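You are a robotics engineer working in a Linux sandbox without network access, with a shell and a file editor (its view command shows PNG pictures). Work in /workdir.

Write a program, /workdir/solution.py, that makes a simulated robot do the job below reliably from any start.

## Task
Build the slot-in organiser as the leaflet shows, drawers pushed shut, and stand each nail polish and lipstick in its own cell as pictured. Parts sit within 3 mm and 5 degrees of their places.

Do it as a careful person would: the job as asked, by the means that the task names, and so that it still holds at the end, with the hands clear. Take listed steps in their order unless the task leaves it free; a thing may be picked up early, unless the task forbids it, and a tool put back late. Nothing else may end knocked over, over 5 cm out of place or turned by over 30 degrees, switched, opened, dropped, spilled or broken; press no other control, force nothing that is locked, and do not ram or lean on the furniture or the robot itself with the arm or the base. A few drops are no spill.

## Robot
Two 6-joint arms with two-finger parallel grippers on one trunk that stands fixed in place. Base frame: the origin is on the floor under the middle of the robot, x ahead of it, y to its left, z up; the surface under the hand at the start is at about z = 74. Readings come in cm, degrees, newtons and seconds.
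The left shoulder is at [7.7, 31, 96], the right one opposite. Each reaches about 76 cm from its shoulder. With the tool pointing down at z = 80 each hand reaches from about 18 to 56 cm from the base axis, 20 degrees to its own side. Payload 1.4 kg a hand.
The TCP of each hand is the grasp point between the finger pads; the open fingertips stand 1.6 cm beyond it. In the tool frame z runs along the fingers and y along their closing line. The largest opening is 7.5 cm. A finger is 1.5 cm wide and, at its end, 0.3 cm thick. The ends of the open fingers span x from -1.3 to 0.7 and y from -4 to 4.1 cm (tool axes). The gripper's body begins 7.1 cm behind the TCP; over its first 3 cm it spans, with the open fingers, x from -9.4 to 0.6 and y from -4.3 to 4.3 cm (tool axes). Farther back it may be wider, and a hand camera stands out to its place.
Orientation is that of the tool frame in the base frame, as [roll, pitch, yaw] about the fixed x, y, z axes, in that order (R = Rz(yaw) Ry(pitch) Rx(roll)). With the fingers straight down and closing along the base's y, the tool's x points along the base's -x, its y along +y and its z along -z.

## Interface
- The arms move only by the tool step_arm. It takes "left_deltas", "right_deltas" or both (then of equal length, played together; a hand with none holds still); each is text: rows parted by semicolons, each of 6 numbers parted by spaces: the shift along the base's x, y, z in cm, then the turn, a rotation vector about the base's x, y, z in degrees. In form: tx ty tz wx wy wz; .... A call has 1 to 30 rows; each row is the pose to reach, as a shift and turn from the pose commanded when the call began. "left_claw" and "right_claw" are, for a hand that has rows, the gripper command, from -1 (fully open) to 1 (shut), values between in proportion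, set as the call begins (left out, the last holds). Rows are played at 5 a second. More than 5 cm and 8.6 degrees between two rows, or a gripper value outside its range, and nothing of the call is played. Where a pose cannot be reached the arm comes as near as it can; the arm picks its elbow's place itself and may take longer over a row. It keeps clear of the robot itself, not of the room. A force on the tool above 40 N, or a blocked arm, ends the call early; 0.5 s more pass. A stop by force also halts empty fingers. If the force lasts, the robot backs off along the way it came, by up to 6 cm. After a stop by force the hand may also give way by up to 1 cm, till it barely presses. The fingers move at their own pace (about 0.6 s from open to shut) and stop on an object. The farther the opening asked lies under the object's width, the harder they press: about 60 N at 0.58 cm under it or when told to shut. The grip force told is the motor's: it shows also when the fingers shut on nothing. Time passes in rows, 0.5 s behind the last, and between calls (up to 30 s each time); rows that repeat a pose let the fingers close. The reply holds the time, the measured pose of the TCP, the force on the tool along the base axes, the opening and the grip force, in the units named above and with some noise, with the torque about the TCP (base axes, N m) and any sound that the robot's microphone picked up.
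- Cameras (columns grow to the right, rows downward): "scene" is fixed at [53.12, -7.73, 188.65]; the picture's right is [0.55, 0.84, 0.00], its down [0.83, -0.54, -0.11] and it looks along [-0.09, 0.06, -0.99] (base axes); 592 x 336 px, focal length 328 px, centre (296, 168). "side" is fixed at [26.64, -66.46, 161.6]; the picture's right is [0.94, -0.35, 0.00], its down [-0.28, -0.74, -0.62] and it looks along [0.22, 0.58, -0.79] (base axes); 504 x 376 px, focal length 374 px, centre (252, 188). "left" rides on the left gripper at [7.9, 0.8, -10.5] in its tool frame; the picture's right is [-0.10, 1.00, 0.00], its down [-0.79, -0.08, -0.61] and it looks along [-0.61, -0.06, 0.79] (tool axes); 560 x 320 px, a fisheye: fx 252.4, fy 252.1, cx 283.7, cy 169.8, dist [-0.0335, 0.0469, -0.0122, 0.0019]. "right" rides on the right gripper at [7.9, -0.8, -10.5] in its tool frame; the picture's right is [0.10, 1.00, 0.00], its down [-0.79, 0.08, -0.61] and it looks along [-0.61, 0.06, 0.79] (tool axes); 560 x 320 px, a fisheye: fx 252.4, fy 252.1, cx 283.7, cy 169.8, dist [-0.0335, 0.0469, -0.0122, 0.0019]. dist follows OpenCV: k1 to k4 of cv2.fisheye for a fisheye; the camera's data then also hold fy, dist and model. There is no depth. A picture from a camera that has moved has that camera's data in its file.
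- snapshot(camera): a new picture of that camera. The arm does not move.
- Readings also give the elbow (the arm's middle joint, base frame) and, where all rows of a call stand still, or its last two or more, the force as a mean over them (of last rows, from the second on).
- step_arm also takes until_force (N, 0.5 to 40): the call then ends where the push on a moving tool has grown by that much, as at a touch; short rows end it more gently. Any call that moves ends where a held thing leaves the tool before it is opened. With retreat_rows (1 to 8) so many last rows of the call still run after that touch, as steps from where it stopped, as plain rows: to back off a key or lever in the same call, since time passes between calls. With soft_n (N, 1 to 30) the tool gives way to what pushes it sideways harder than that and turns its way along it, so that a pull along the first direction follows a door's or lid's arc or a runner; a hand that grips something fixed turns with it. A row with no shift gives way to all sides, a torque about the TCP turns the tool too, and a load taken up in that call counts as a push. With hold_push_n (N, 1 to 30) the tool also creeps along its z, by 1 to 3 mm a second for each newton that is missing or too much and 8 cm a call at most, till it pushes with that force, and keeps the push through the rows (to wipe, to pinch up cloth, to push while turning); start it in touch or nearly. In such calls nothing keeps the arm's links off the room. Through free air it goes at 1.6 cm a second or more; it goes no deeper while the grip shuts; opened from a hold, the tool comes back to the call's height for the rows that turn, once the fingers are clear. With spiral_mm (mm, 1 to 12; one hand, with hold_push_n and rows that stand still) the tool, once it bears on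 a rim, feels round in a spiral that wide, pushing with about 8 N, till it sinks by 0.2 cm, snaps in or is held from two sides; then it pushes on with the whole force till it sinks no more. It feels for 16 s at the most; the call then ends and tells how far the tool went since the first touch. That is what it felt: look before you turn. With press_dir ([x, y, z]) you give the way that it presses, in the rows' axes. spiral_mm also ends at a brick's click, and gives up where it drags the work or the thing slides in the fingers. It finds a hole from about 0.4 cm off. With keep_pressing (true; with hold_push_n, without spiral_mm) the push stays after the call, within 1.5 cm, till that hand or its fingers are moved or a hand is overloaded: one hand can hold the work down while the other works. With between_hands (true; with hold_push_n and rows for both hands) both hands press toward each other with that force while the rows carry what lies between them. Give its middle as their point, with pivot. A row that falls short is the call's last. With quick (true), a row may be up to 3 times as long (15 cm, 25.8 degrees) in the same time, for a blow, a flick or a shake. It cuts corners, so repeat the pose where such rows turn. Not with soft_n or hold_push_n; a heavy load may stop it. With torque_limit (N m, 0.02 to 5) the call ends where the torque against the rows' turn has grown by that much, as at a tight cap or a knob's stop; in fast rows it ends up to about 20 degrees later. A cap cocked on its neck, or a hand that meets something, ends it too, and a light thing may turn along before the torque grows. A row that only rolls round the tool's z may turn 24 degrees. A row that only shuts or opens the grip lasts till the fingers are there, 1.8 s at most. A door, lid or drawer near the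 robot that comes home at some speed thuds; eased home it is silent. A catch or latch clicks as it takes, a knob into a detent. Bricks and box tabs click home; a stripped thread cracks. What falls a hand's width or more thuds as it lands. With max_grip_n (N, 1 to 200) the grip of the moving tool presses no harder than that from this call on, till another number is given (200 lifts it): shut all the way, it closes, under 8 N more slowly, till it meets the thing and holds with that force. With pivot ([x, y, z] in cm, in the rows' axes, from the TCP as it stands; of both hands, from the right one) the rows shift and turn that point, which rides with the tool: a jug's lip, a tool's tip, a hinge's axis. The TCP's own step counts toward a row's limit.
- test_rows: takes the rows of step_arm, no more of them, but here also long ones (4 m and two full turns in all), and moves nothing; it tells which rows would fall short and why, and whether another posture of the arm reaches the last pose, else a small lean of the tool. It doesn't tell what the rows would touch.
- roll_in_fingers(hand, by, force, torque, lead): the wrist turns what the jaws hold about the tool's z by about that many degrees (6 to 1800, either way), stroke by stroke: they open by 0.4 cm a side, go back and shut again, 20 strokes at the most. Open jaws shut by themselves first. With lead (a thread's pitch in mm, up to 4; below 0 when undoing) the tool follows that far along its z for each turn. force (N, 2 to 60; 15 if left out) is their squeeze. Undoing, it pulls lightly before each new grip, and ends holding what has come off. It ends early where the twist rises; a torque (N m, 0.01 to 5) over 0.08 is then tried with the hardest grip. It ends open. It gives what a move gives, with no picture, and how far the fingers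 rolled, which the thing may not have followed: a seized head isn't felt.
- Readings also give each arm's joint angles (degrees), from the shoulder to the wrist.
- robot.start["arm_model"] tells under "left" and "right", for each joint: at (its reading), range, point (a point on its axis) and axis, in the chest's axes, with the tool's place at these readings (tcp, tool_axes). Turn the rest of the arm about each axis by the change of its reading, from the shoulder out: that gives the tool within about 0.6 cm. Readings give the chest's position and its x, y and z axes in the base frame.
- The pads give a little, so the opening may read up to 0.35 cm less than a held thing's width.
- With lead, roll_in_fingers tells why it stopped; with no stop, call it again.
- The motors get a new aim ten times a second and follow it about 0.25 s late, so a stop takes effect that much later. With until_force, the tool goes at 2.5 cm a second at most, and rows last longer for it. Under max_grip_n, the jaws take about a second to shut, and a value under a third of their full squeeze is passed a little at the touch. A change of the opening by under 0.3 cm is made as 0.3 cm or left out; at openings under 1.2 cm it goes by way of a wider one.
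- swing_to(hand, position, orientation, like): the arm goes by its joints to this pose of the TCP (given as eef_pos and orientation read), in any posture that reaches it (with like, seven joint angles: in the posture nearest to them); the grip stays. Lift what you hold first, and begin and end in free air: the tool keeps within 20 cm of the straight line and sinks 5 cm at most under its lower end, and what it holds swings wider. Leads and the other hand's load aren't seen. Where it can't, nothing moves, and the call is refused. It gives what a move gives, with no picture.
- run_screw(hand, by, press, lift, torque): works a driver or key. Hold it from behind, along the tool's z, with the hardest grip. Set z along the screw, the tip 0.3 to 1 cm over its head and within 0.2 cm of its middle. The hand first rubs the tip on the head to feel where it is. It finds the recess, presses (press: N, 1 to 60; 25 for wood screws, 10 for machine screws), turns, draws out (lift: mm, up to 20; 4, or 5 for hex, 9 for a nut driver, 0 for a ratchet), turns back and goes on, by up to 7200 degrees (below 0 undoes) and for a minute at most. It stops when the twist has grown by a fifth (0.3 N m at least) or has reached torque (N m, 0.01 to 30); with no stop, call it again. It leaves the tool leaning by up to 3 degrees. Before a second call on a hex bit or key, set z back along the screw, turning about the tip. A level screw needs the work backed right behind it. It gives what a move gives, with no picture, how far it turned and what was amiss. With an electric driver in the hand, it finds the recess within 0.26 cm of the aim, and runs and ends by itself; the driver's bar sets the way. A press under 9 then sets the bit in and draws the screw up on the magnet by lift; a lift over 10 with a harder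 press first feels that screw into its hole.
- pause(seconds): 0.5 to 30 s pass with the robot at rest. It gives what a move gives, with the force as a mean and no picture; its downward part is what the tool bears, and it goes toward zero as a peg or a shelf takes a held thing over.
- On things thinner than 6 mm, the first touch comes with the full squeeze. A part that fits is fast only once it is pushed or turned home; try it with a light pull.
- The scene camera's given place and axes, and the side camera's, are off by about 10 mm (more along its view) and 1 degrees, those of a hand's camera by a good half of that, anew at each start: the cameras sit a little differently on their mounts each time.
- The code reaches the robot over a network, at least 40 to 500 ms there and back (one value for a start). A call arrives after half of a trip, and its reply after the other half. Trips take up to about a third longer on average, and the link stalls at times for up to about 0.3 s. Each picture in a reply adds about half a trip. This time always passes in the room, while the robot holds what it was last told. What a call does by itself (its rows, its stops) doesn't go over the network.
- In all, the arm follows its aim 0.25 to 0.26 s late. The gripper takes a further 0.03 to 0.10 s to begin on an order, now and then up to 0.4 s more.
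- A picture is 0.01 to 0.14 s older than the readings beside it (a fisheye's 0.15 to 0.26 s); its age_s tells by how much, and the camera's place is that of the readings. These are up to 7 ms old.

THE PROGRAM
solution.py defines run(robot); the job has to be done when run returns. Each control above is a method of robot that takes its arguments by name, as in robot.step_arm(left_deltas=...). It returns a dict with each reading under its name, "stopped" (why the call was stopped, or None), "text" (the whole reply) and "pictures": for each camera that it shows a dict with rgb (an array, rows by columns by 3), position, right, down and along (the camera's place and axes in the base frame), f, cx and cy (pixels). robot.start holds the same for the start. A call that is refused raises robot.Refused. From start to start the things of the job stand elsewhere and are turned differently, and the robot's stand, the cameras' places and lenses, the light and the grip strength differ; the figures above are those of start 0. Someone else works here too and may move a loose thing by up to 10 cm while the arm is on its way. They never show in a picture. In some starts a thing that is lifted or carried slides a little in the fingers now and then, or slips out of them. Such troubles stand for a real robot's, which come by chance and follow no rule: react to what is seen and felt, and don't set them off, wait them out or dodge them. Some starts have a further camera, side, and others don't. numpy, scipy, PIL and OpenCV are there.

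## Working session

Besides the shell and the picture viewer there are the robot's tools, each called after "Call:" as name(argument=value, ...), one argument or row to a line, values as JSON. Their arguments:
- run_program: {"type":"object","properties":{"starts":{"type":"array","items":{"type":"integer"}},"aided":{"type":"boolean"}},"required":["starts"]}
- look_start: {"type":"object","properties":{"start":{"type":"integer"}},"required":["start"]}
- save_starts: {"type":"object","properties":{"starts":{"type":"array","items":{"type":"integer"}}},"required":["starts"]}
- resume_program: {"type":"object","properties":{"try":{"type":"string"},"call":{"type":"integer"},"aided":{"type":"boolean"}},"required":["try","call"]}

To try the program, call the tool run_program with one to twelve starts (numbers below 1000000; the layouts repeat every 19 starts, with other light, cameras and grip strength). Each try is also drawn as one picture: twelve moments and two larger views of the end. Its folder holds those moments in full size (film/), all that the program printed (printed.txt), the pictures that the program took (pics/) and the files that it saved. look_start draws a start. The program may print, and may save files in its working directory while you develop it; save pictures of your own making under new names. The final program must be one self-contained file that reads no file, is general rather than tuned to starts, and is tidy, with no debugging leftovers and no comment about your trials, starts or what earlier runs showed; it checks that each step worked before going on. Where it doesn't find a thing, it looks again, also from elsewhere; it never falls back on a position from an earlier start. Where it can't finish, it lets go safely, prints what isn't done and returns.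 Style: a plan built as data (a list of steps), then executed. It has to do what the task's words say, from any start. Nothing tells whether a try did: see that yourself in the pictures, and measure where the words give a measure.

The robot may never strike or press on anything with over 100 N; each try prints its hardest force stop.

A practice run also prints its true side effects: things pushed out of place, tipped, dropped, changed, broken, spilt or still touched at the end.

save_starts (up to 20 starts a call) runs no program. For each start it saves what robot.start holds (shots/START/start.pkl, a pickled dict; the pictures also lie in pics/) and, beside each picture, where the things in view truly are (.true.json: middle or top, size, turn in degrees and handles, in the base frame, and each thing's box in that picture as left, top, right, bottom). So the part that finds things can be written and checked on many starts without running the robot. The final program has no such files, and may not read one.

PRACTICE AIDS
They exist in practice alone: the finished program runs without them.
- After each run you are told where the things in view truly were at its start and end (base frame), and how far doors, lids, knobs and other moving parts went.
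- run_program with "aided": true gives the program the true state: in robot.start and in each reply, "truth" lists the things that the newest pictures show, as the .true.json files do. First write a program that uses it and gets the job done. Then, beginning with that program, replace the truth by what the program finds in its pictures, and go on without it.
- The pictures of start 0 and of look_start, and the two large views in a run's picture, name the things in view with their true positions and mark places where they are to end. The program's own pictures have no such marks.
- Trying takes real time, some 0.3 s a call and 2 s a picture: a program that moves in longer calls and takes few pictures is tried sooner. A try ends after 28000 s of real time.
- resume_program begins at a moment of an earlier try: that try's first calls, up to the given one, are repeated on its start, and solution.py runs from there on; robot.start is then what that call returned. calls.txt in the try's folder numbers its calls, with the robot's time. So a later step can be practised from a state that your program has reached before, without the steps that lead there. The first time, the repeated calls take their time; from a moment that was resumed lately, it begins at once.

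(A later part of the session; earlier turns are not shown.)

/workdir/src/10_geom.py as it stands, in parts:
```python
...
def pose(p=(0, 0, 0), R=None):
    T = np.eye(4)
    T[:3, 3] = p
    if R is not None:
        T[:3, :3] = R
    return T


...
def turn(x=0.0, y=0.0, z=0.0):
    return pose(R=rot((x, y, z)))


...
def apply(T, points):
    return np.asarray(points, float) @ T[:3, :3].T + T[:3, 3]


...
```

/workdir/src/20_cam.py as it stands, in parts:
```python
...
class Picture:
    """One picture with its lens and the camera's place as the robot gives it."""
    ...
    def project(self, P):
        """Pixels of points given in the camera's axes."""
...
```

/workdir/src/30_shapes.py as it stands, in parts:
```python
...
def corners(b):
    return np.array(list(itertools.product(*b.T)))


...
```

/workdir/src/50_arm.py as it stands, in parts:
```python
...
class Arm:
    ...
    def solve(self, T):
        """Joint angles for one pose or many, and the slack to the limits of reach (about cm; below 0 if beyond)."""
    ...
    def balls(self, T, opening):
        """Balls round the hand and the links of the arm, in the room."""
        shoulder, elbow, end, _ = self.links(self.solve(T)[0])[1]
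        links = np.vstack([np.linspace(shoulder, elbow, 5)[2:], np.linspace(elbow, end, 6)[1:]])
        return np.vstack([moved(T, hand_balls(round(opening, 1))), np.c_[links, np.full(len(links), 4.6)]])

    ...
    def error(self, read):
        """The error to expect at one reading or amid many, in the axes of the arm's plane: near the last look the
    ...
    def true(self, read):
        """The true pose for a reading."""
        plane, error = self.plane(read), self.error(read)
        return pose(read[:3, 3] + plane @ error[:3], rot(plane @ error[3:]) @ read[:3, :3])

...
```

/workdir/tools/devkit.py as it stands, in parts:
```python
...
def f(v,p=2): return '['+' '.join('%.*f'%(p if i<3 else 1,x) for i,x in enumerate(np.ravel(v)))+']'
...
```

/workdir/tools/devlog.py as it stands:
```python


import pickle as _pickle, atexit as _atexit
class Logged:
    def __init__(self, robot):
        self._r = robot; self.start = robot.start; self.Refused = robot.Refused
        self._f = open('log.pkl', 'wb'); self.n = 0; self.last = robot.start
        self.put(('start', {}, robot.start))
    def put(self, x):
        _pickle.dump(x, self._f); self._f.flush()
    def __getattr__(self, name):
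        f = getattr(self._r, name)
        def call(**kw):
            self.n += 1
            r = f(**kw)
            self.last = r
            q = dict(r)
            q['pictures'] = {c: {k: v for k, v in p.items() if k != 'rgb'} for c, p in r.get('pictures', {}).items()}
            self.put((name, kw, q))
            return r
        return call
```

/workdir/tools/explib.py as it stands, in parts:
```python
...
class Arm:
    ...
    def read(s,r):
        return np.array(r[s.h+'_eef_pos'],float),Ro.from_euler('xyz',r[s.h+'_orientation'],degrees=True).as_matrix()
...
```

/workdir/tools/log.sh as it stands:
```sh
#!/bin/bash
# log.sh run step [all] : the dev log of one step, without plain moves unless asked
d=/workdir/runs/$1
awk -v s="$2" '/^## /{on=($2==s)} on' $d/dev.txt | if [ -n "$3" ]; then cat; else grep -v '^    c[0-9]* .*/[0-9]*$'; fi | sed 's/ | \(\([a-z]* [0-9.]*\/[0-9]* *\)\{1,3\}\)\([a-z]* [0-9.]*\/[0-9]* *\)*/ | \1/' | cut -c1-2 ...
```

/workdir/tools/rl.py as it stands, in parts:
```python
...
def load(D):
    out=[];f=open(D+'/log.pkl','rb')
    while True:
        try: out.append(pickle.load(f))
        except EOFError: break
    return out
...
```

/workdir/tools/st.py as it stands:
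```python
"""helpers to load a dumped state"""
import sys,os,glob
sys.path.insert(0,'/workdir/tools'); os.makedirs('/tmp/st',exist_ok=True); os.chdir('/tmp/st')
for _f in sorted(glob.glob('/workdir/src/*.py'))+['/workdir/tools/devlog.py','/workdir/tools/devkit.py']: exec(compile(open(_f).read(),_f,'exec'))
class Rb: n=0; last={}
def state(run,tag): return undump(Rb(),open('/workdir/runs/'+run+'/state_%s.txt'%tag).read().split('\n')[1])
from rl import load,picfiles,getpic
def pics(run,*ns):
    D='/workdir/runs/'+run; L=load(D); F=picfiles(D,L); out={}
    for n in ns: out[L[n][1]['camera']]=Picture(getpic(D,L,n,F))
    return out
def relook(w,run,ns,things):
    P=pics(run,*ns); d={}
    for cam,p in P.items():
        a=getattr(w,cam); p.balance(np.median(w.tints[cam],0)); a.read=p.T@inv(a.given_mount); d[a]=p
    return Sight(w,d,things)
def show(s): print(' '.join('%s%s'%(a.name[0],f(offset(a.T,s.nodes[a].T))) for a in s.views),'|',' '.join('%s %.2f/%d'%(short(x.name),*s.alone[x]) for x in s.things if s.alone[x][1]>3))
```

Call:
resume_program(
  try="036_start62",
  call=186,
)

```text
start 62: the program ran to its end; ended at 424 s after 3 calls; force stops 1, the hardest at 40 N; side effects: none; picture: runs/039_start62/film.png
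truly, at the start (base frame, cm): organiser base middle [52.6, -8.7, 75.0], turned 80.0 degrees; back panel middle [63.7, 26.5, 77.5], turned -90.0 degrees; side panel middle [59.3, 32.8, 77.5], turned -90.0 degrees; side panel middle [59.3, 20.2, 77.5], turned -90.0 degrees; small drawer middle [49.2, -33.0, 76.7], turned -93.0 degrees; small drawer middle [49.2, -44.5, 76.7], turned 8.0 degrees; top deck middle [61.6, -39.7, 76.2], turned -93.0 degrees; long divider middle [54.9, 26.5, 76.0], turned -90.0 degrees; short divider middle [50.7, 32.5, 76.0], turned -90.0 degrees; short divider middle [50.7, 20.5, 76.0], turned -90.0 degrees; short divider middle [46.5, 26.5, 76.0], turned -90.0 degrees; teal nail polish middle [35.5, -29.2, 78.0], turned 152.0 degrees; yellow nail polish middle [40.7, -29.8, 78.5], turned -93.0 degrees; blue nail polish middle [40.0, -48.8, 78.5], turned -153.0 degrees; green nail polish middle [40.4, -35.6, 78.5], turned -93.0 degrees; red lipstick middle [37.9, 31.9, 78.2], turned -134.0 degrees
truly, at the end (base frame, cm): organiser base middle [40.4, 0.3, 75.0], turned -92.0 degrees; back panel middle [44.1, 0.1, 77.8], turned -92.0 degrees; side panel middle [47.8, 33.0, 76.7], turned -90.0 degrees; side panel middle [50.0, 20.4, 77.5], turned -90.0 degrees; small drawer middle [49.2, -33.0, 76.7], turned -93.0 degrees; small drawer middle [49.2, -44.5, 76.7], turned 8.0 degrees; top deck middle [61.6, -39.7, 76.2], turned -93.0 degrees; long divider middle [45.6, 26.7, 76.0], turned -90.0 degrees; short divider middle [41.5, 32.7, 76.0], turned -90.0 degrees; short divider middle [41.4, 20.7, 76.0], turned -90.0 degrees; short divider middle [37.3, 26.7, 76.0], turned -90.0 degrees; teal nail polish middle [35.5, -29.2, 78.0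], turned 152.0 degrees; yellow nail polish middle [40.7, -29.8, 78.5], turned -93.0 degrees; blue nail polish middle [40.0, -48.8, 78.5], turned -153.0 degrees; green nail polish middle [40.4, -35.6, 78.5], turned -93.0 degrees; red lipstick middle [28.7, 32.2, 78.2], turned -134.0 degrees
[52.56, 35.25, 78.06] [4.4, 69.5, 0.0, 47.2, 77.3, 105.9, -90.6] [-3.1, 0.4, -1.1] [-0.07, -0.48, 0.02]
```

```bash
cd /workdir; python3 -c "
import cv2
im=cv2.imread('runs/039_start62/film.png'); print(im.shape); h=im.shape[0]; cv2.imwrite('v/a.png',im[int(h*0.55):])"
```

```text
(1000, 1280, 3)
```

View /workdir/v/a.png

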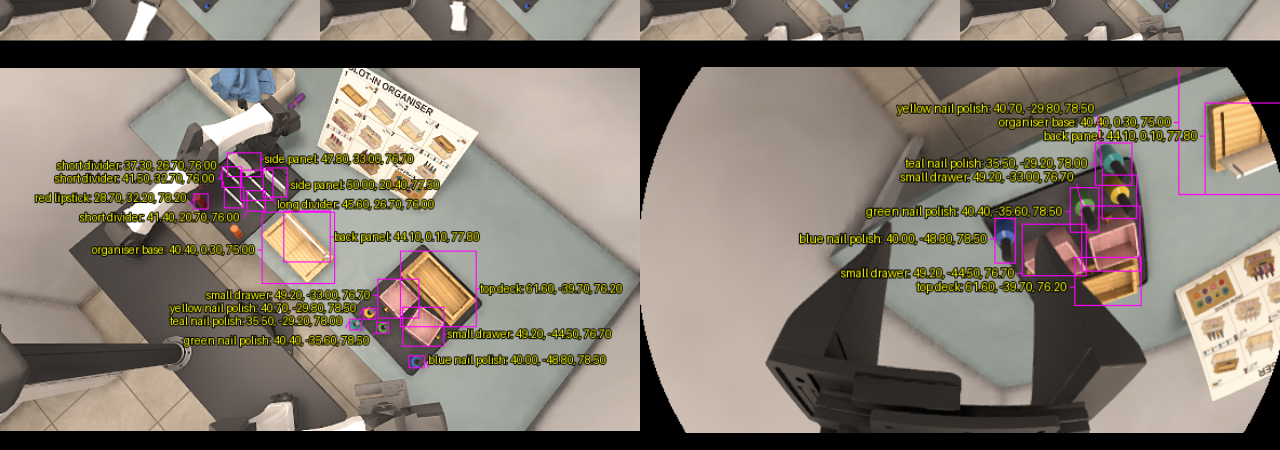

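```bash
cd /workdir; cat > /tmp/t.py <<'E'
import sys,json
exec(open('/workdir/tools/st.py').read())
w=state('036_start62','f5_3')
for x in w.fixtures: print(f(x.T[:3,3]),x.shape.hull.round(0).tolist())
fn=sorted(glob.glob('/workdir/runs/039_start62/pics/*scene.png'))[-1]; d=json.load(open(fn[:-4]+'.json')); d['rgb']=cv2.imread(fn)[:,:,::-1]
p=Picture(d); im=cv2.resize(cv2.imread(fn),None,fx=4,fy=4,interpolation=cv2.INTER_CUBIC)
a=w.left; T=a.true(pose([52.56, 35.25, 78.06],Rotation.from_euler('xyz',[-165.4,-15.3,81.0],degrees=True).as_matrix())); B=a.balls(T,7.5); B=B[B[:,3]>2]; print(B.round(0))
back=inv(pose(w.scene_shift)@p.T)
for b in B:
    P=apply(back,b[:3]); q=p.project(P[None])[0]; cv2.circle(im,tuple(int(v) for v in q*4),int(4*b[3]*p.f[0]/P[2]),(0,255,0),1)
for x in w.fixtures:
  for bx in x.shape.boxes:
    for q in p.project(apply(back@x.T,corners(bx)[1::2])): cv2.circle(im,tuple(int(v) for v in q*4),2,(0,0,255),-1)
c=(p.project(apply(back,np.array([[56,46,85.]])))[0]*4).astype(int); print(c,im.shape)
cv2.imwrite('/workdir/v/a.png',im[max(0,c[1]-300):c[1]+300,max(0,c[0]-400):c[0]+400])
E
python3 /tmp/t.py
```

```text
[1.02 -0.56 74.00] [[68.0, -20.0, 0.0], [96.0, 32.0, 11.0]]
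[1.02 -0.56 74.00] [[54.0, 40.0, 0.0], [82.0, 70.0, 11.0]]
[[ 53.  28.  88.   4.]
 [ 56.  28.  87.   4.]
 [ 55.  34.  90.   2.]
 [ 56.  37.  91.   2.]
 [ 56.  41.  90.   3.]
 [ 56.  27.  92.   5.]
 [ 21.  29.  99.   5.]
 [ 27.  29. 101.   5.]
 [ 34.  28. 102.   5.]
 [ 39.  28. 102.   5.]
 [ 44.  28. 101.   5.]
 [ 49.  27. 100.   5.]
 [ 54.  27.  99.   5.]
 [ 58.  27.  99.   5.]]
[852 140] (1344, 2368, 3)
```

View /workdir/v/a.png

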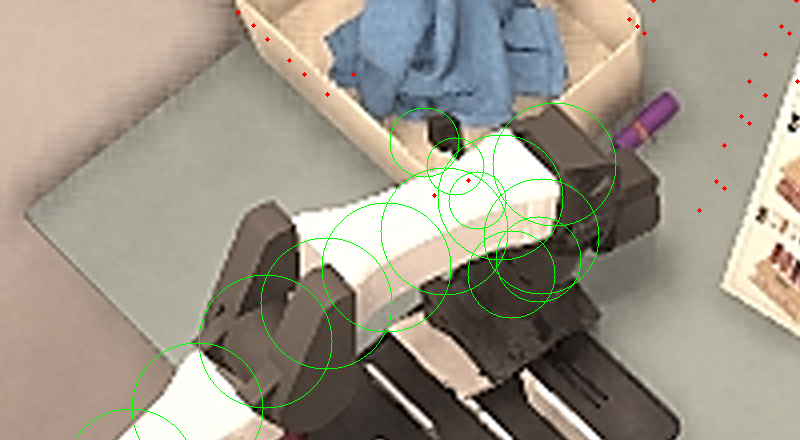

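```bash
cd /workdir; cat > /tmp/t.py <<'E'
import sys,re
exec(open('/workdir/tools/st.py').read())
L=load('/workdir/runs/036_start62')
print([ (j['range']) for j in L[0][2]['arm_model']['left']['joints']] if 'arm_model' in L[0][2] else L[0][2].keys())
import collections
for run in ('036_start62','036_start61','036_start64'):
    L=load('/workdir/runs/'+run); out=[]
    for n,x in enumerate(L):
        if len(x)>2 and isinstance(x[2],dict):
            for m in re.finditer(r'(\w+) joints allow a turn.*?: (\[.*?\])',x[2].get('text','')):
                out.append('%d%s q6 %.0f %s'%(n,m[1][0],x[2][m[1]+'_joint angles'][6],m[2]))
    print(run,len(out),'; '.join(out[::max(1,len(out)//10)]))
E
python3 /tmp/t.py 2>&1 | cut -c1-700
```

```text
Traceback (most recent call last):
  File "/tmp/t.py", line 4, in <module>
    print([ (j['range']) for j in L[0][2]['arm_model']['left']['joints']] if 'arm_model' in L[0][2] else L[0][2].keys())
                                  ~~~~~~~~~~~~~~~~~~~~~~~~~~~~^^^^^^^^^^
KeyError: 'joints'
```

```bash
cd /workdir; sed -i "s/^print(\[ (j.*/print(str(L[0][2]['arm_model']['left'])[:900])/" /tmp/t.py; python3 /tmp/t.py 2>&1 | cut -c1-900
```

```text
{'at': [-31.57, 5.44, 0.0, 103.41, 70.92, 89.97, -31.81], 'range': [[-148.0, 173.0], [-88.0, 118.0], [0.0, 0.0], [2.0, 175.0], [-88.0, 88.0], [2.0, 178.0], [-118.0, 118.0]], 'point': [[6.0, 30.0, -4.09], [7.71, 31.04, 0.0], [7.71, 31.04, 0.0], [9.84, 32.35, 26.28], [31.24, 45.51, 24.04], [34.63, 47.59, 16.66], [31.28, 45.53, 13.11]], 'axis': [[0.0, 0.0, -1.0], [-0.5235, 0.852, 0.0], [0.0, 0.0, 0.0], [-0.5235, 0.852, 0.0], [-0.5235, 0.852, 0.0], [0.852, 0.5235, 0.0041], [-0.0038, -0.0016, 1.0]], 'slides': [False, False, False, False, False, False, False], 'tcp': [26.93, 45.57, 0.0], 'tool_axes': [[-1.0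, 0.0042, -0.0037], [0.0042, 1.0, 0.0017], [0.0038, 0.0016, -1.0]]}
036_start62 145 2l q6 0 [130.0, -130.0]; 27r q6 -47 [170.0, -70.0]; 44r q6 -36 [160.0, -80.0]; 65l q6 -92 [20.0, -20.0]; 88l q6 32 [150.0, -80.0]; 107l q6 -85 [30.0, -210.0]; 127l q6 -86 [30.0, -20.0]; 151l q6 -54 [60.0, -180.0]; 174l q6 -97 [20.0, -220.0]; 196l q6 -89 [20.0, 0.0]; 217l q6 8 [130.0, -110.0]
036_start61 700 2l q6 0 [130.0, -130.0]; 102r q6 1 [130.0, -130.0]; 210r q6 -46 [170.0, -70.0]; 314l q6 -89 [20.0, -210.0]; 424l q6 39 [40.0, -80.0]; 540r q6 -13 [130.0, -110.0]; 648r q6 -43 [170.0, -70.0]; 740r q6 -39 [160.0, -80.0]; 833r q6 -5 [120.0, -110.0]; 940l q6 63 [190.0, -50.0]
036_start64 807 1l q6 0 [130.0, -130.0]; 126r q6 -74 [200.0, -40.0]; 244l q6 8 [130.0, -110.0]; 371r q6 -103 [230.0, -10.0]; 493l q6 111 [230.0, 0.0]; 610r q6 -24 [140.0, -90.0]; 764l q6 -33 [90.0, -170.0]; 890l q6 1 [130.0, -130.0]; 1013l q6 0 [130.0, -130.0]; 1132r q6 -97 [210.0, -20.0]; 1255r q6 -20 [140.0, -100.0]
```

```bash
cd /workdir; cat > /tmp/t.py <<'E'
import sys
exec(open('/workdir/tools/st.py').read())
for run,ns in (('036_start62',(60,176,178,184,186,190,192,198)),('027_start24',(163,165,196,197,231)),('026_start6',(493,)),('024_start17',(476,)),('026_start5',(36,)),('035_start58',(213,))):
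    D='/workdir/runs/'+run; L=load(D)
    st=sorted((int(open(p).readline()),os.path.basename(p)[6:-4]) for p in glob.glob(D+'/state_*'))
    for n in ns:
        name,kw,r=L[n]; s='left' if 'left_deltas' in kw else 'right'
        w=state(run,next((t for c,t in st if c>=n),st[-1][1])); a=getattr(w,s); T=pose(r[s+'_eef_pos'],Rotation.from_euler('xyz',r[s+'_orientation'],degrees=True).as_matrix())
        print(run,n,a.solve(T)[0].round(0),a.solve(a.true(T))[0].round(0),f(a.error(T),1),'M %.2f'%np.linalg.norm(r[s+'_moment']))
E
python3 /tmp/t.py
```

```text
036_start62 60 [  3.  69.  31.  63.  93. -93.] [  3.  74.  23.  73.  92. -89.] [-1.0 -0.0 -1.5 -2.2 5.9 4.1] M 0.07
036_start62 176 [  5.  57.  60.  77. 108. -88.] [  4.  63.  52.  86. 107. -84.] [-1.2 0.2 -0.3 -0.2 4.7 5.1] M 0.02
036_start62 178 [  4.  69.  50.  78. 107. -90.] [  4.  76.  38.  89. 105. -86.] [-1.2 0.2 -0.3 -0.2 4.7 5.1] M 0.32
036_start62 184 [  5.  61.  53.  79. 106. -89.] [  4.  67.  44.  88. 105. -85.] [-1.3 0.2 -0.3 0.1 4.5 5.1] M 0.19
036_start62 186 [  4.  69.  47.  77. 106. -91.] [  4.  76.  36.  88. 105. -86.] [-1.3 0.2 -0.3 0.1 4.5 5.1] M 0.47
036_start62 190 [  5.  59.  56.  80. 107. -89.] [  4.  64.  49.  88. 105. -85.] [-1.3 0.2 -0.3 -0.1 4.5 5.2] M 0.07
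036_start62 192 [  4.  68.  51.  78. 106. -90.] [  3.  74.  42.  87. 105. -86.] [-1.3 0.2 -0.3 -0.1 4.5 5.2] M 0.47
036_start62 198 [  5.  62.  54.  79. 106. -90.] [  4.  67.  47.  87. 105. -85.] [-1.3 0.2 -0.4 0.2 4.4 5.1] M 0.37
027_start24 163 [ 55.  75.  23.  73. 119. -96.] [ 53.  76.  23.  77. 118. -94.] [-1.6 1.5 -1.0 -1.0 4.2 2.8] M 0.15
027_start24 165 [ 55.  73.  23.  76. 119. -96.] [ 54.  74.  23.  80. 118. -94.] [-1.6 1.5 -1.0 -1.0 4.2 2.8] M 0.03
027_start24 196 [ 55.  73.  23.  76. 111. -95.] [ 53.  74.  23.  81. 110. -94.] [-1.8 1.5 -1.1 -0.9 5.3 3.1] M 0.09
027_start24 197 [ 52.  72.  23.  75. 105. -98.] [ 51.  73.  23.  80. 105. -96.] [-1.8 1.5 -1.1 -0.9 5.3 3.1] M 0.45
027_start24 231 [ 52.  73.  23.  75. 105. -98.] [ 51.  73.  23.  80. 104. -97.] [-1.7 1.4 -1.0 -0.9 5.3 3.2] M 0.49
026_start6 493 [  54.   61.   26.   85.  100. -101.] [ 53.  64.  23.  89. 100. -97.] [-0.4 -0.9 -0.5 0.5 2.7 -5.2] M 0.17
024_start17 476 [  65.   75.   23.   85.   90. -103.] [  64.   76.   23.   88.   90. -101.] [-1.0 0.7 -0.7 0.0 3.3 2.4] M 0.13
026_start5 36 [ -0.  70.  35.  39. 118.  33.] [ -0.  76.  23.  54. 119.  38.] [-0.5 0.1 -0.7 -1.1 5.9 3.9] M 0.01
035_start58 213 [25. 74. 32. 55. 96. 25.] [24. 80. 23. 64. 96. 21.] [-0.6 -1.4 -0.8 -1.3 5.2 2.8] M 0.04
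```

```bash
cd /workdir; grep -n "slack(\|\.solve(\|adrift" src/*.py tools/mock.py | grep -v "^src/50_arm.py.*def " | cut -c1-170
```

```text
src/40_fit.py:192:        root, home = np.linalg.cholesky(np.linalg.inv(H)), np.linalg.solve(H, g)
src/50_arm.py:47:        self.joints, self.drag = self.solve(self.read)[0], np.zeros(6)
src/50_arm.py:55:        self.holds, self.adrift = None, False
src/50_arm.py:89:        return np.minimum(self.solve(T)[1], gaps.min(-1))
src/50_arm.py:116:        q = np.clip(self.solve(read)[0], *LIMITS.T)
src/50_arm.py:123:        trimmed = self.solve(pose(self.trim) @ read)[0]
src/50_arm.py:128:        shoulder, elbow, end, _ = self.links(self.solve(T)[0])[1]
src/50_arm.py:194:        return leant[np.argmax(np.minimum(self.slack(self.reading(leant)), 1.2))]
src/60_world.py:166:            arm.aim, arm.push, arm.trim, arm.adrift = arm.read.copy(), np.zeros(3), np.zeros(3), True
src/60_world.py:186:        arm.sent, arm.adrift = arm.read @ inv(arm.aim) @ arm.sent, False
src/70_grasp.py:96:    slack = arm.slack(arm.reading(poses))
src/70_grasp.py:98:        slack = np.minimum(slack, arm.slack(arm.reading(shift(z=lift) @ poses)))
src/72_motion.py:20:    joints = [np.clip(arm.solve(arm.reading(T))[0], *LIMITS.T) for T in waypoints]
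src/72_motion.py:42:    tucked = np.r_[arm.solve(arm.aim)[0][0] / 2 + arm.solve(goal)[0][0] / 2, REST[1:]]
src/72_motion.py:115:    sight, joints = target - (poses @ arm.mount)[:, :3, 3], arm.solve(poses)[0]
src/82_handling.py:39:        if arm.slack(arm.reading(thing.T @ at)) < 0:
src/88_recover.py:50:        if arm.adrift:
src/88_recover.py:60:        if arm.adrift:
tools/mock.py:10:    sl=arm.slack(np.array(readings)).min()
tools/mock.py:19:    arm.aim=arm.read=readings[-1]; arm.joints=arm.solve(arm.read)[0]
```

```bash
cd /workdir; tools/log.sh 036_start63 8 | grep -v "facing" | cut -c1-170 | sed -n '1,52p'
```

```text
## 8 fit_in first drawer 0
  SEIZE right ways 0 cost 3.0 [0.0 -3.2 3.1] tool tilt 5
  L339 0.3s r[-0.32 0.14 -0.26 -0.4 0.5 1.0] | firdra 0.90/156 tra 0.67/84 teapol 0.80/41 
     truth firdra err[-0.38 0.10 -0.05] yaw -99.9/-99 tilt 0.1/0
  L342 0.2s r[-0.05 -0.04 0.01 -0.1 0.1 0.0] | firdra 0.93/177 tra 0.63/89 teapol 0.79/47 
     truth firdra err[-0.40 0.12 -0.06] yaw -100.0/-99 tilt 0.1/0
    c346 t846 r n30 at[49.6 -44.8 92.9] off[0.00 0.00 0.00 0.0 0.0 0.0] F[-0 -0 0] w0.00/42 stopped in row 5 (right hand): the held thing left the tool; the commanded pos
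FAILED stopped in row 5 (right hand): the held thing left the tool; the commanded pose is now the measured one
== f8_0 call 346 cpu 103
## 8 fit_in first drawer 1
  L349 0.3s r[0.13 0.11 0.17 -0.1 -0.1 -0.1] | blupol 0.86/36 teapol 0.80/36 grepol 0.93/41 
     truth blupol err[-0.30 0.10 -0.04] yaw 0.0/-84 tilt 0.0/0 teapol err[-0.32 0.00 -0.05] yaw 0.0/-103 tilt 0.1/0
  L352 0.2s r[-0.16 -0.27 0.56 3.1 -1.3 1.2] | tra 1.00/48 blupol 0.94/16 teapol 0.97/30 
     truth blupol err[-0.35 0.11 -0.04] yaw 0.0/-84 tilt 0.0/0
  L354 0.2s r[-0.43 0.40 0.18 -2.3 -0.5 1.1] | tra 0.76/65 teapol 0.87/43 blupol 0.85/53 
     truth teapol err[-0.31 0.01 -0.05] yaw 0.0/-103 tilt 0.0/0
  L356 0.3s r[0.46 -0.46 0.15 3.4 0.9 3.4] | tra 0.82/46 teapol 0.89/47 blupol 0.96/24 
     truth teapol err[-0.31 0.05 -0.05] yaw 0.0/-103 tilt 0.1/0
  L358 0.3s r[-0.41 0.10 0.17 0.9 -1.3 0.7] | tra 0.83/49 teapol 0.87/29 blupol 0.98/33 
     truth teapol err[-0.32 0.05 -0.05] yaw 0.0/-103 tilt 0.0/0
  L360 0.3s r[-0.41 0.31 -0.31 -2.1 1.5 1.4] | tra 0.74/65 teapol 0.80/47 blupol 0.75/71 
     truth teapol err[-0.32 -0.00 -0.06] yaw 0.0/-103 tilt 0.0/0
  EXAMINED False firdra c[49.7 -44.2 76.8] yaw -9 tilt 177 err[0.7 0.8 0.1] true yaw -98.0 tilt 0 z 74.3-79.3/[74.5, 78.9]
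  find first drawer 1.53 [50.0 -45.0 79.4] yaw -99 tilt 172
  L364 0.3s r[0.26 -0.10 -0.08 1.6 0.4 1.2] | tra 1.00/43 teapol 0.98/17 blupol 0.96/21 
     truth teapol err[-0.33 0.03 -0.06] yaw 0.0/-103 tilt 0.0/0
  L366 0.3s r[-0.33 0.48 0.27 -1.4 -0.5 0.7] | tra 0.75/61 blupol 0.88/53 teapol 0.92/40 
     truth blupol err[-0.39 0.09 -0.04] yaw 0.0/-84 tilt 0.0/0
  L368 0.2s r[0.24 -0.13 0.10 1.4 0.4 1.4] | tra 0.81/47 blupol 0.91/28 teapol 0.89/46 
     truth blupol err[-0.34 0.13 -0.04] yaw 0.0/-84 tilt 0.0/0
  L370 0.3s r[-0.30 0.23 0.13 0.0 -0.6 0.4] | tra 0.86/49 teapol 0.85/40 blupol 0.97/33 
     truth teapol err[-0.33 0.04 -0.05] yaw 0.0/-103 tilt 0.1/0
  L372 0.3s r[-0.25 0.18 -0.20 -1.4 0.9 1.0] | tra 0.76/66 teapol 0.82/46 blupol 0.74/72 
     truth teapol err[-0.31 -0.00 -0.05] yaw 0.0/-103 tilt 0.1/0
  EXAMINED True firdra c[48.7 -44.9 76.7] yaw -99 tilt 0 err[-0.3 0.1 0.0] true yaw -98.0 tilt 0 z 74.5-78.9/[74.5, 78.9]
  SEIZE right ways 0 cost 5.2 [0.0 -3.2 3.1] tool tilt 6
  L374 0.3s r[0.35 -0.02 -0.17 1.6 0.8 0.7] | firdra 0.99/157 tra 0.83/82 blupol 0.79/57 
     truth firdra err[-0.32 0.10 -0.02] yaw -98.8/-98 tilt 0.0/0
  L377 0.2s r[-0.01 -0.04 -0.08 -0.0 0.4 0.0] | firdra 0.98/192 tra 0.82/75 blupol 0.78/78 
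     truth firdra err[-0.33 0.11 -0.05] yaw -98.8/-98 tilt 0.1/0
  L385 0.4s r[0.38 0.14 -0.41 1.1 0.5 0.5] l[0.03 0.18 0.05 -0.2 0.9 1.5] | firdra 0.96/231 bas 0.98/67 bacpan 1.00/6 grip[0.20 -0.04 -0.19 -0.2 0.5 -0.0]
     truth firdra err[-0.25 -0.11 0.03] yaw -90.8/-91 tilt 0.9/1 bas err[-0.28 -0.16 0.05] yaw -90.3/-91 tilt 0.1/0
  L388 0.4s r[0.03 -0.01 -0.02 0.1 0.1 0.0] l[-0.02 0.04 0.02 0.1 -0.0 0.1] | firdra 0.93/223 bas 0.93/71 bacpan 1.00/6 grip[-0.00 0.00 -0.00 -0.0 0.0 0.1]
     truth firdra err[-0.27 -0.10 0.05] yaw -89.9/-90 tilt 0.6/1 bas err[-0.30 -0.15 0.05] yaw -90.3/-91 tilt 0.1/0
   stroke spot [-0.00 -9.10 0.37] want [-0.35 -8.55 0.60] rot [7.9 -0.2 -0.2] want [9.0 0.0 0.0]
   stroke spot [-0.06 -9.11 -0.25] want [-0.35 -8.50 0.05] rot [7.8 -0.5 -0.1] want [9.0 0.0 0.0]
   stroke spot [0.00 -9.36 -0.45] want [-0.33 -8.66 -0.05] rot [-1.1 -0.4 4.9] want [0.0 0.0 5.0]
   stroke spot [0.06 -9.29 -0.50] want [-0.33 -8.01 -0.05] rot [-2.0 -0.5 4.8] want [0.0 0.0 5.0]
FAILED the first drawer did not slip in
== f8_1 call 394 cpu 129
## 8 fit_in first drawer 2
  L395 0.1s l[-0.01 0.00 0.01 -0.0 0.0 0.0] | dec 0.94/134
```

```bash
cd /workdir; tools/log.sh 036_start61 8 all | grep "stroke\|grip\[" | cut -c1-150; tools/log.sh 036_start63 8 all | awk '/^## 8 fit_in first drawer 3/{on=1} /^## 8 fit_in first drawer 4/{on=0} on' | cut -c1-170; grep -n "DRAWER" -A14 src/80_strokes.py | sed -n 1,60p
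```

```text
  L238 0.5s r[-0.48 -0.06 0.48 0.0 0.1 -0.5] l[-0.56 -1.03 -0.33 0.2 -1.9 -1.1] | firdra 0.94/216 bas 0.76/73 dec 0.82/293 grip[-0.10 0.00 -0.06 -0.1 
  L241 0.4s r[0.01 -0.02 0.04 0.0 0.0 -0.1] l[-0.04 -0.14 -0.16 -0.2 0.3 -0.3] | firdra 0.96/210 bas 0.72/73 dec 0.87/299 grip[0.00 -0.00 0.01 -0.1 0.
   stroke spot [-0.30 -8.60 0.60] want [-0.35 -8.55 0.60] rot [8.9 0.2 -0.4] want [9.0 0.0 0.0]
   stroke spot [-0.33 -8.52 -0.11] want [-0.35 -8.50 0.05] rot [8.9 -0.0 -0.1] want [9.0 0.0 0.0]
   stroke spot [-0.32 -8.55 -0.11] want [-0.33 -8.66 -0.05] rot [0.2 -0.0 4.9] want [0.0 0.0 5.0]
   stroke spot [-0.23 -7.88 -0.09] want [-0.33 -8.01 -0.05] rot [0.0 -0.3 4.9] want [0.0 0.0 5.0]
   stroke spot [-0.04 -7.36 -0.11] want [0.15 -7.65 -0.05] rot [0.3 0.2 5.2] want [0.0 0.0 5.0]
   stroke spot [-0.08 -6.93 0.17] want [0.10 -7.30 -0.05] rot [0.5 0.4 0.1] want [0.0 0.0 0.0]
   stroke spot [-0.17 -5.65 -0.01] want [0.00 -6.00 0.00] rot [0.6 0.2 0.2] want [0.0 0.0 0.0]
   stroke spot [-0.19 -2.84 -0.06] want [0.00 -3.20 0.00] rot [0.5 0.3 -0.1] want [0.0 0.0 0.0]
  L251 0.4s r[0.14 0.04 -0.04 0.1 0.0 -0.1] l[-0.01 -0.05 -0.02 -0.1 0.1 -0.1] | firdra 0.87/60 bas 0.68/58 dec 0.86/323 grip[0.00 -0.00 0.05 0.1 0.2 
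## 8 fit_in first drawer 3
  L414 0.2s l[-0.01 -0.04 0.03 0.0 -0.1 0.1] | rac 0.69/33 middiv 1.00/14 dec 0.87/78 
     truth purlip err[-12.32 18.77 0.72] yaw -0.5/161 tilt 0.2/54
    c415 t1023 l n22 at[20.9 42.4 103.0] off[-0.01 -0.14 -0.04 0.1 -0.1 -0.8] F[0 -0 -0] w7.43/0
  L416 0.2s r[0.05 -0.06 0.00 0.1 0.2 0.0] | firdra 0.97/203 dec 0.85/271 rac 0.98/16 grip[-0.00 0.06 0.08 0.9 0.2 -0.0]
     truth firdra err[-0.33 -0.20 0.03] yaw -90.0/-90 tilt 1.6/1 dec err[-0.28 -0.17 0.07] yaw -90.3/-90 tilt 0.0/0
    c417 t1026 r n4 at[26.0 6.8 82.2] off[0.09 0.11 -0.03 0.1 -0.1 0.1] F[1 1 -2] w0.21/56
    c418 t1031 l n23 at[31.1 26.8 93.0] off[0.04 -0.08 -0.03 0.2 -0.3 -0.7] F[-0 0 1] w7.43/0
  L420 0.5s r[0.00 0.01 0.02 -0.1 -0.1 0.0] l[0.01 -0.01 0.01 -0.1 0.0 -0.0] | firdra 0.93/227 bas 0.70/98 bacpan 0.89/12 grip[-0.01 -0.01 -0.04 -0.2 0.0 0.0]
     truth firdra err[-0.25 -0.23 0.02] yaw -90.3/-91 tilt 0.4/0 bas err[-0.26 -0.17 0.07] yaw -90.5/-91 tilt 0.1/0
    c421 t1034 r n4 at[25.9 6.7 81.9] off[0.04 -0.04 -0.04 -0.0 -0.2 0.3] F[-0 0 -0] w0.21/54
  L423 0.4s r[-0.01 0.00 -0.01 0.0 -0.0 0.0] l[0.01 0.00 0.00 -0.0 -0.0 -0.0] | firdra 0.94/227 bas 0.72/100 bacpan 0.80/12 grip[0.00 -0.00 -0.01 0.1 -0.0 -0.1]
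     truth firdra err[-0.22 -0.26 0.00] yaw -90.3/-90 tilt 0.2/0 bas err[-0.27 -0.17 0.06] yaw -90.5/-91 tilt 0.1/0
    c424 t1039 r n11 at[27.6 6.4 80.7] off[0.10 0.03 0.09 -0.3 -0.3 0.2] F[0 1 -2] w0.21/55
   stroke spot [0.30 -8.42 0.74] want [0.35 -8.55 0.60] rot [9.3 -0.3 0.3] want [9.0 0.0 0.0]
    c425 t1041 r n6 at[27.6 6.3 80.3] off[0.02 0.01 0.25 -0.2 -0.3 0.1] F[-1 -0 0] w0.21/55
   stroke spot [0.33 -8.45 0.35] want [0.35 -8.50 0.05] rot [9.3 -0.2 0.2] want [9.0 0.0 0.0]
    c426 t1043 r n7 at[28.5 7.0 81.2] off[0.05 -0.01 -0.07 -0.2 -0.2 0.1] F[0 -2 0] w0.21/55
   stroke spot [0.35 -8.58 -0.08] want [0.33 -8.66 -0.05] rot [0.2 -0.2 -4.9] want [0.0 0.0 -5.0]
    c427 t1045 r n6 at[29.3 7.1 81.3] off[0.16 0.03 0.01 0.0 -0.3 0.0] F[-0 0 -0] w0.21/55
   stroke spot [0.30 -7.82 0.00] want [0.33 -8.01 -0.05] rot [0.3 0.0 -5.0] want [0.0 0.0 -5.0]
    c428 t1047 r n7 at[29.2 7.5 81.2] off[0.08 -0.05 -0.02 -0.3 -0.1 0.0] F[-1 -2 -1] w0.21/55
   stroke spot [-0.08 -7.56 -0.07] want [-0.15 -7.65 -0.05] rot [0.1 -0.3 -5.0] want [0.0 0.0 -5.0]
    c429 t1051 r n15 at[29.8 6.7 81.3] off[-0.01 -0.08 0.07 -0.6 -0.2 0.2] F[-1 -2 -1] w0.21/56
   stroke spot [0.00 -7.29 0.04] want [-0.10 -7.30 -0.05] rot [0.1 -0.6 0.3] want [0.0 0.0 0.0]
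    c430 t1054 r n11 at[30.0 6.6 81.5] off[-1.08 -0.08 0.21 -0.9 2.1 0.2] F[-4 -2 1] w0.21/55
   stroke spot [0.15 -7.26 -0.08] want [0.00 -6.00 0.00] rot [-2.1 -0.7 0.1] want [0.0 0.0 0.0]
    c431 t1056 r n3 at[29.8 6.7 81.6] off[-0.21 0.12 0.13 -0.0 0.3 0.1] F[-0 2 0] w0.21/56
    c432 t1059 r n12 at[26.2 6.8 81.6] off[0.07 0.07 -0.03 -0.2 -0.0 0.2] F[0 2 -1] w0.21/55
FAILED the first drawer did not slip in
== f8_3 call 432 cpu 132
106:           SHORT: short_divider_strokes, DRAWER: drawer_strokes,
107-           **{SHAPES[name]: bottle_strokes for name in POLISHES + LIPSTICKS}}
108-
109-
110-def variants(shape):
111-    """The lists of strokes for a part, with either end and either face leading."""
112-    ends = (1, -1) if isinstance(shape, Solid) else (1,)
113:    faces = (1,) if shape in (DECK, LONG, DRAWER) else ends
114-    return [STROKES[shape](end, face) for end in ends for face in faces]
115-
116-
117-def courses(shape):
118-    return [[stroke.at for stroke in strokes] for strokes in variants(shape)]
119-
120-
121-def stations(shape):
122-    """A rough course: where a part is, untilted, at the first and at the last of its strokes."""
123-    strokes = STROKES[shape](0, 0)
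124-    return [[pose(strokes[0].at[:3, 3]), strokes[-1].at]]
125-
126-
127-def place_on_base(name):
```

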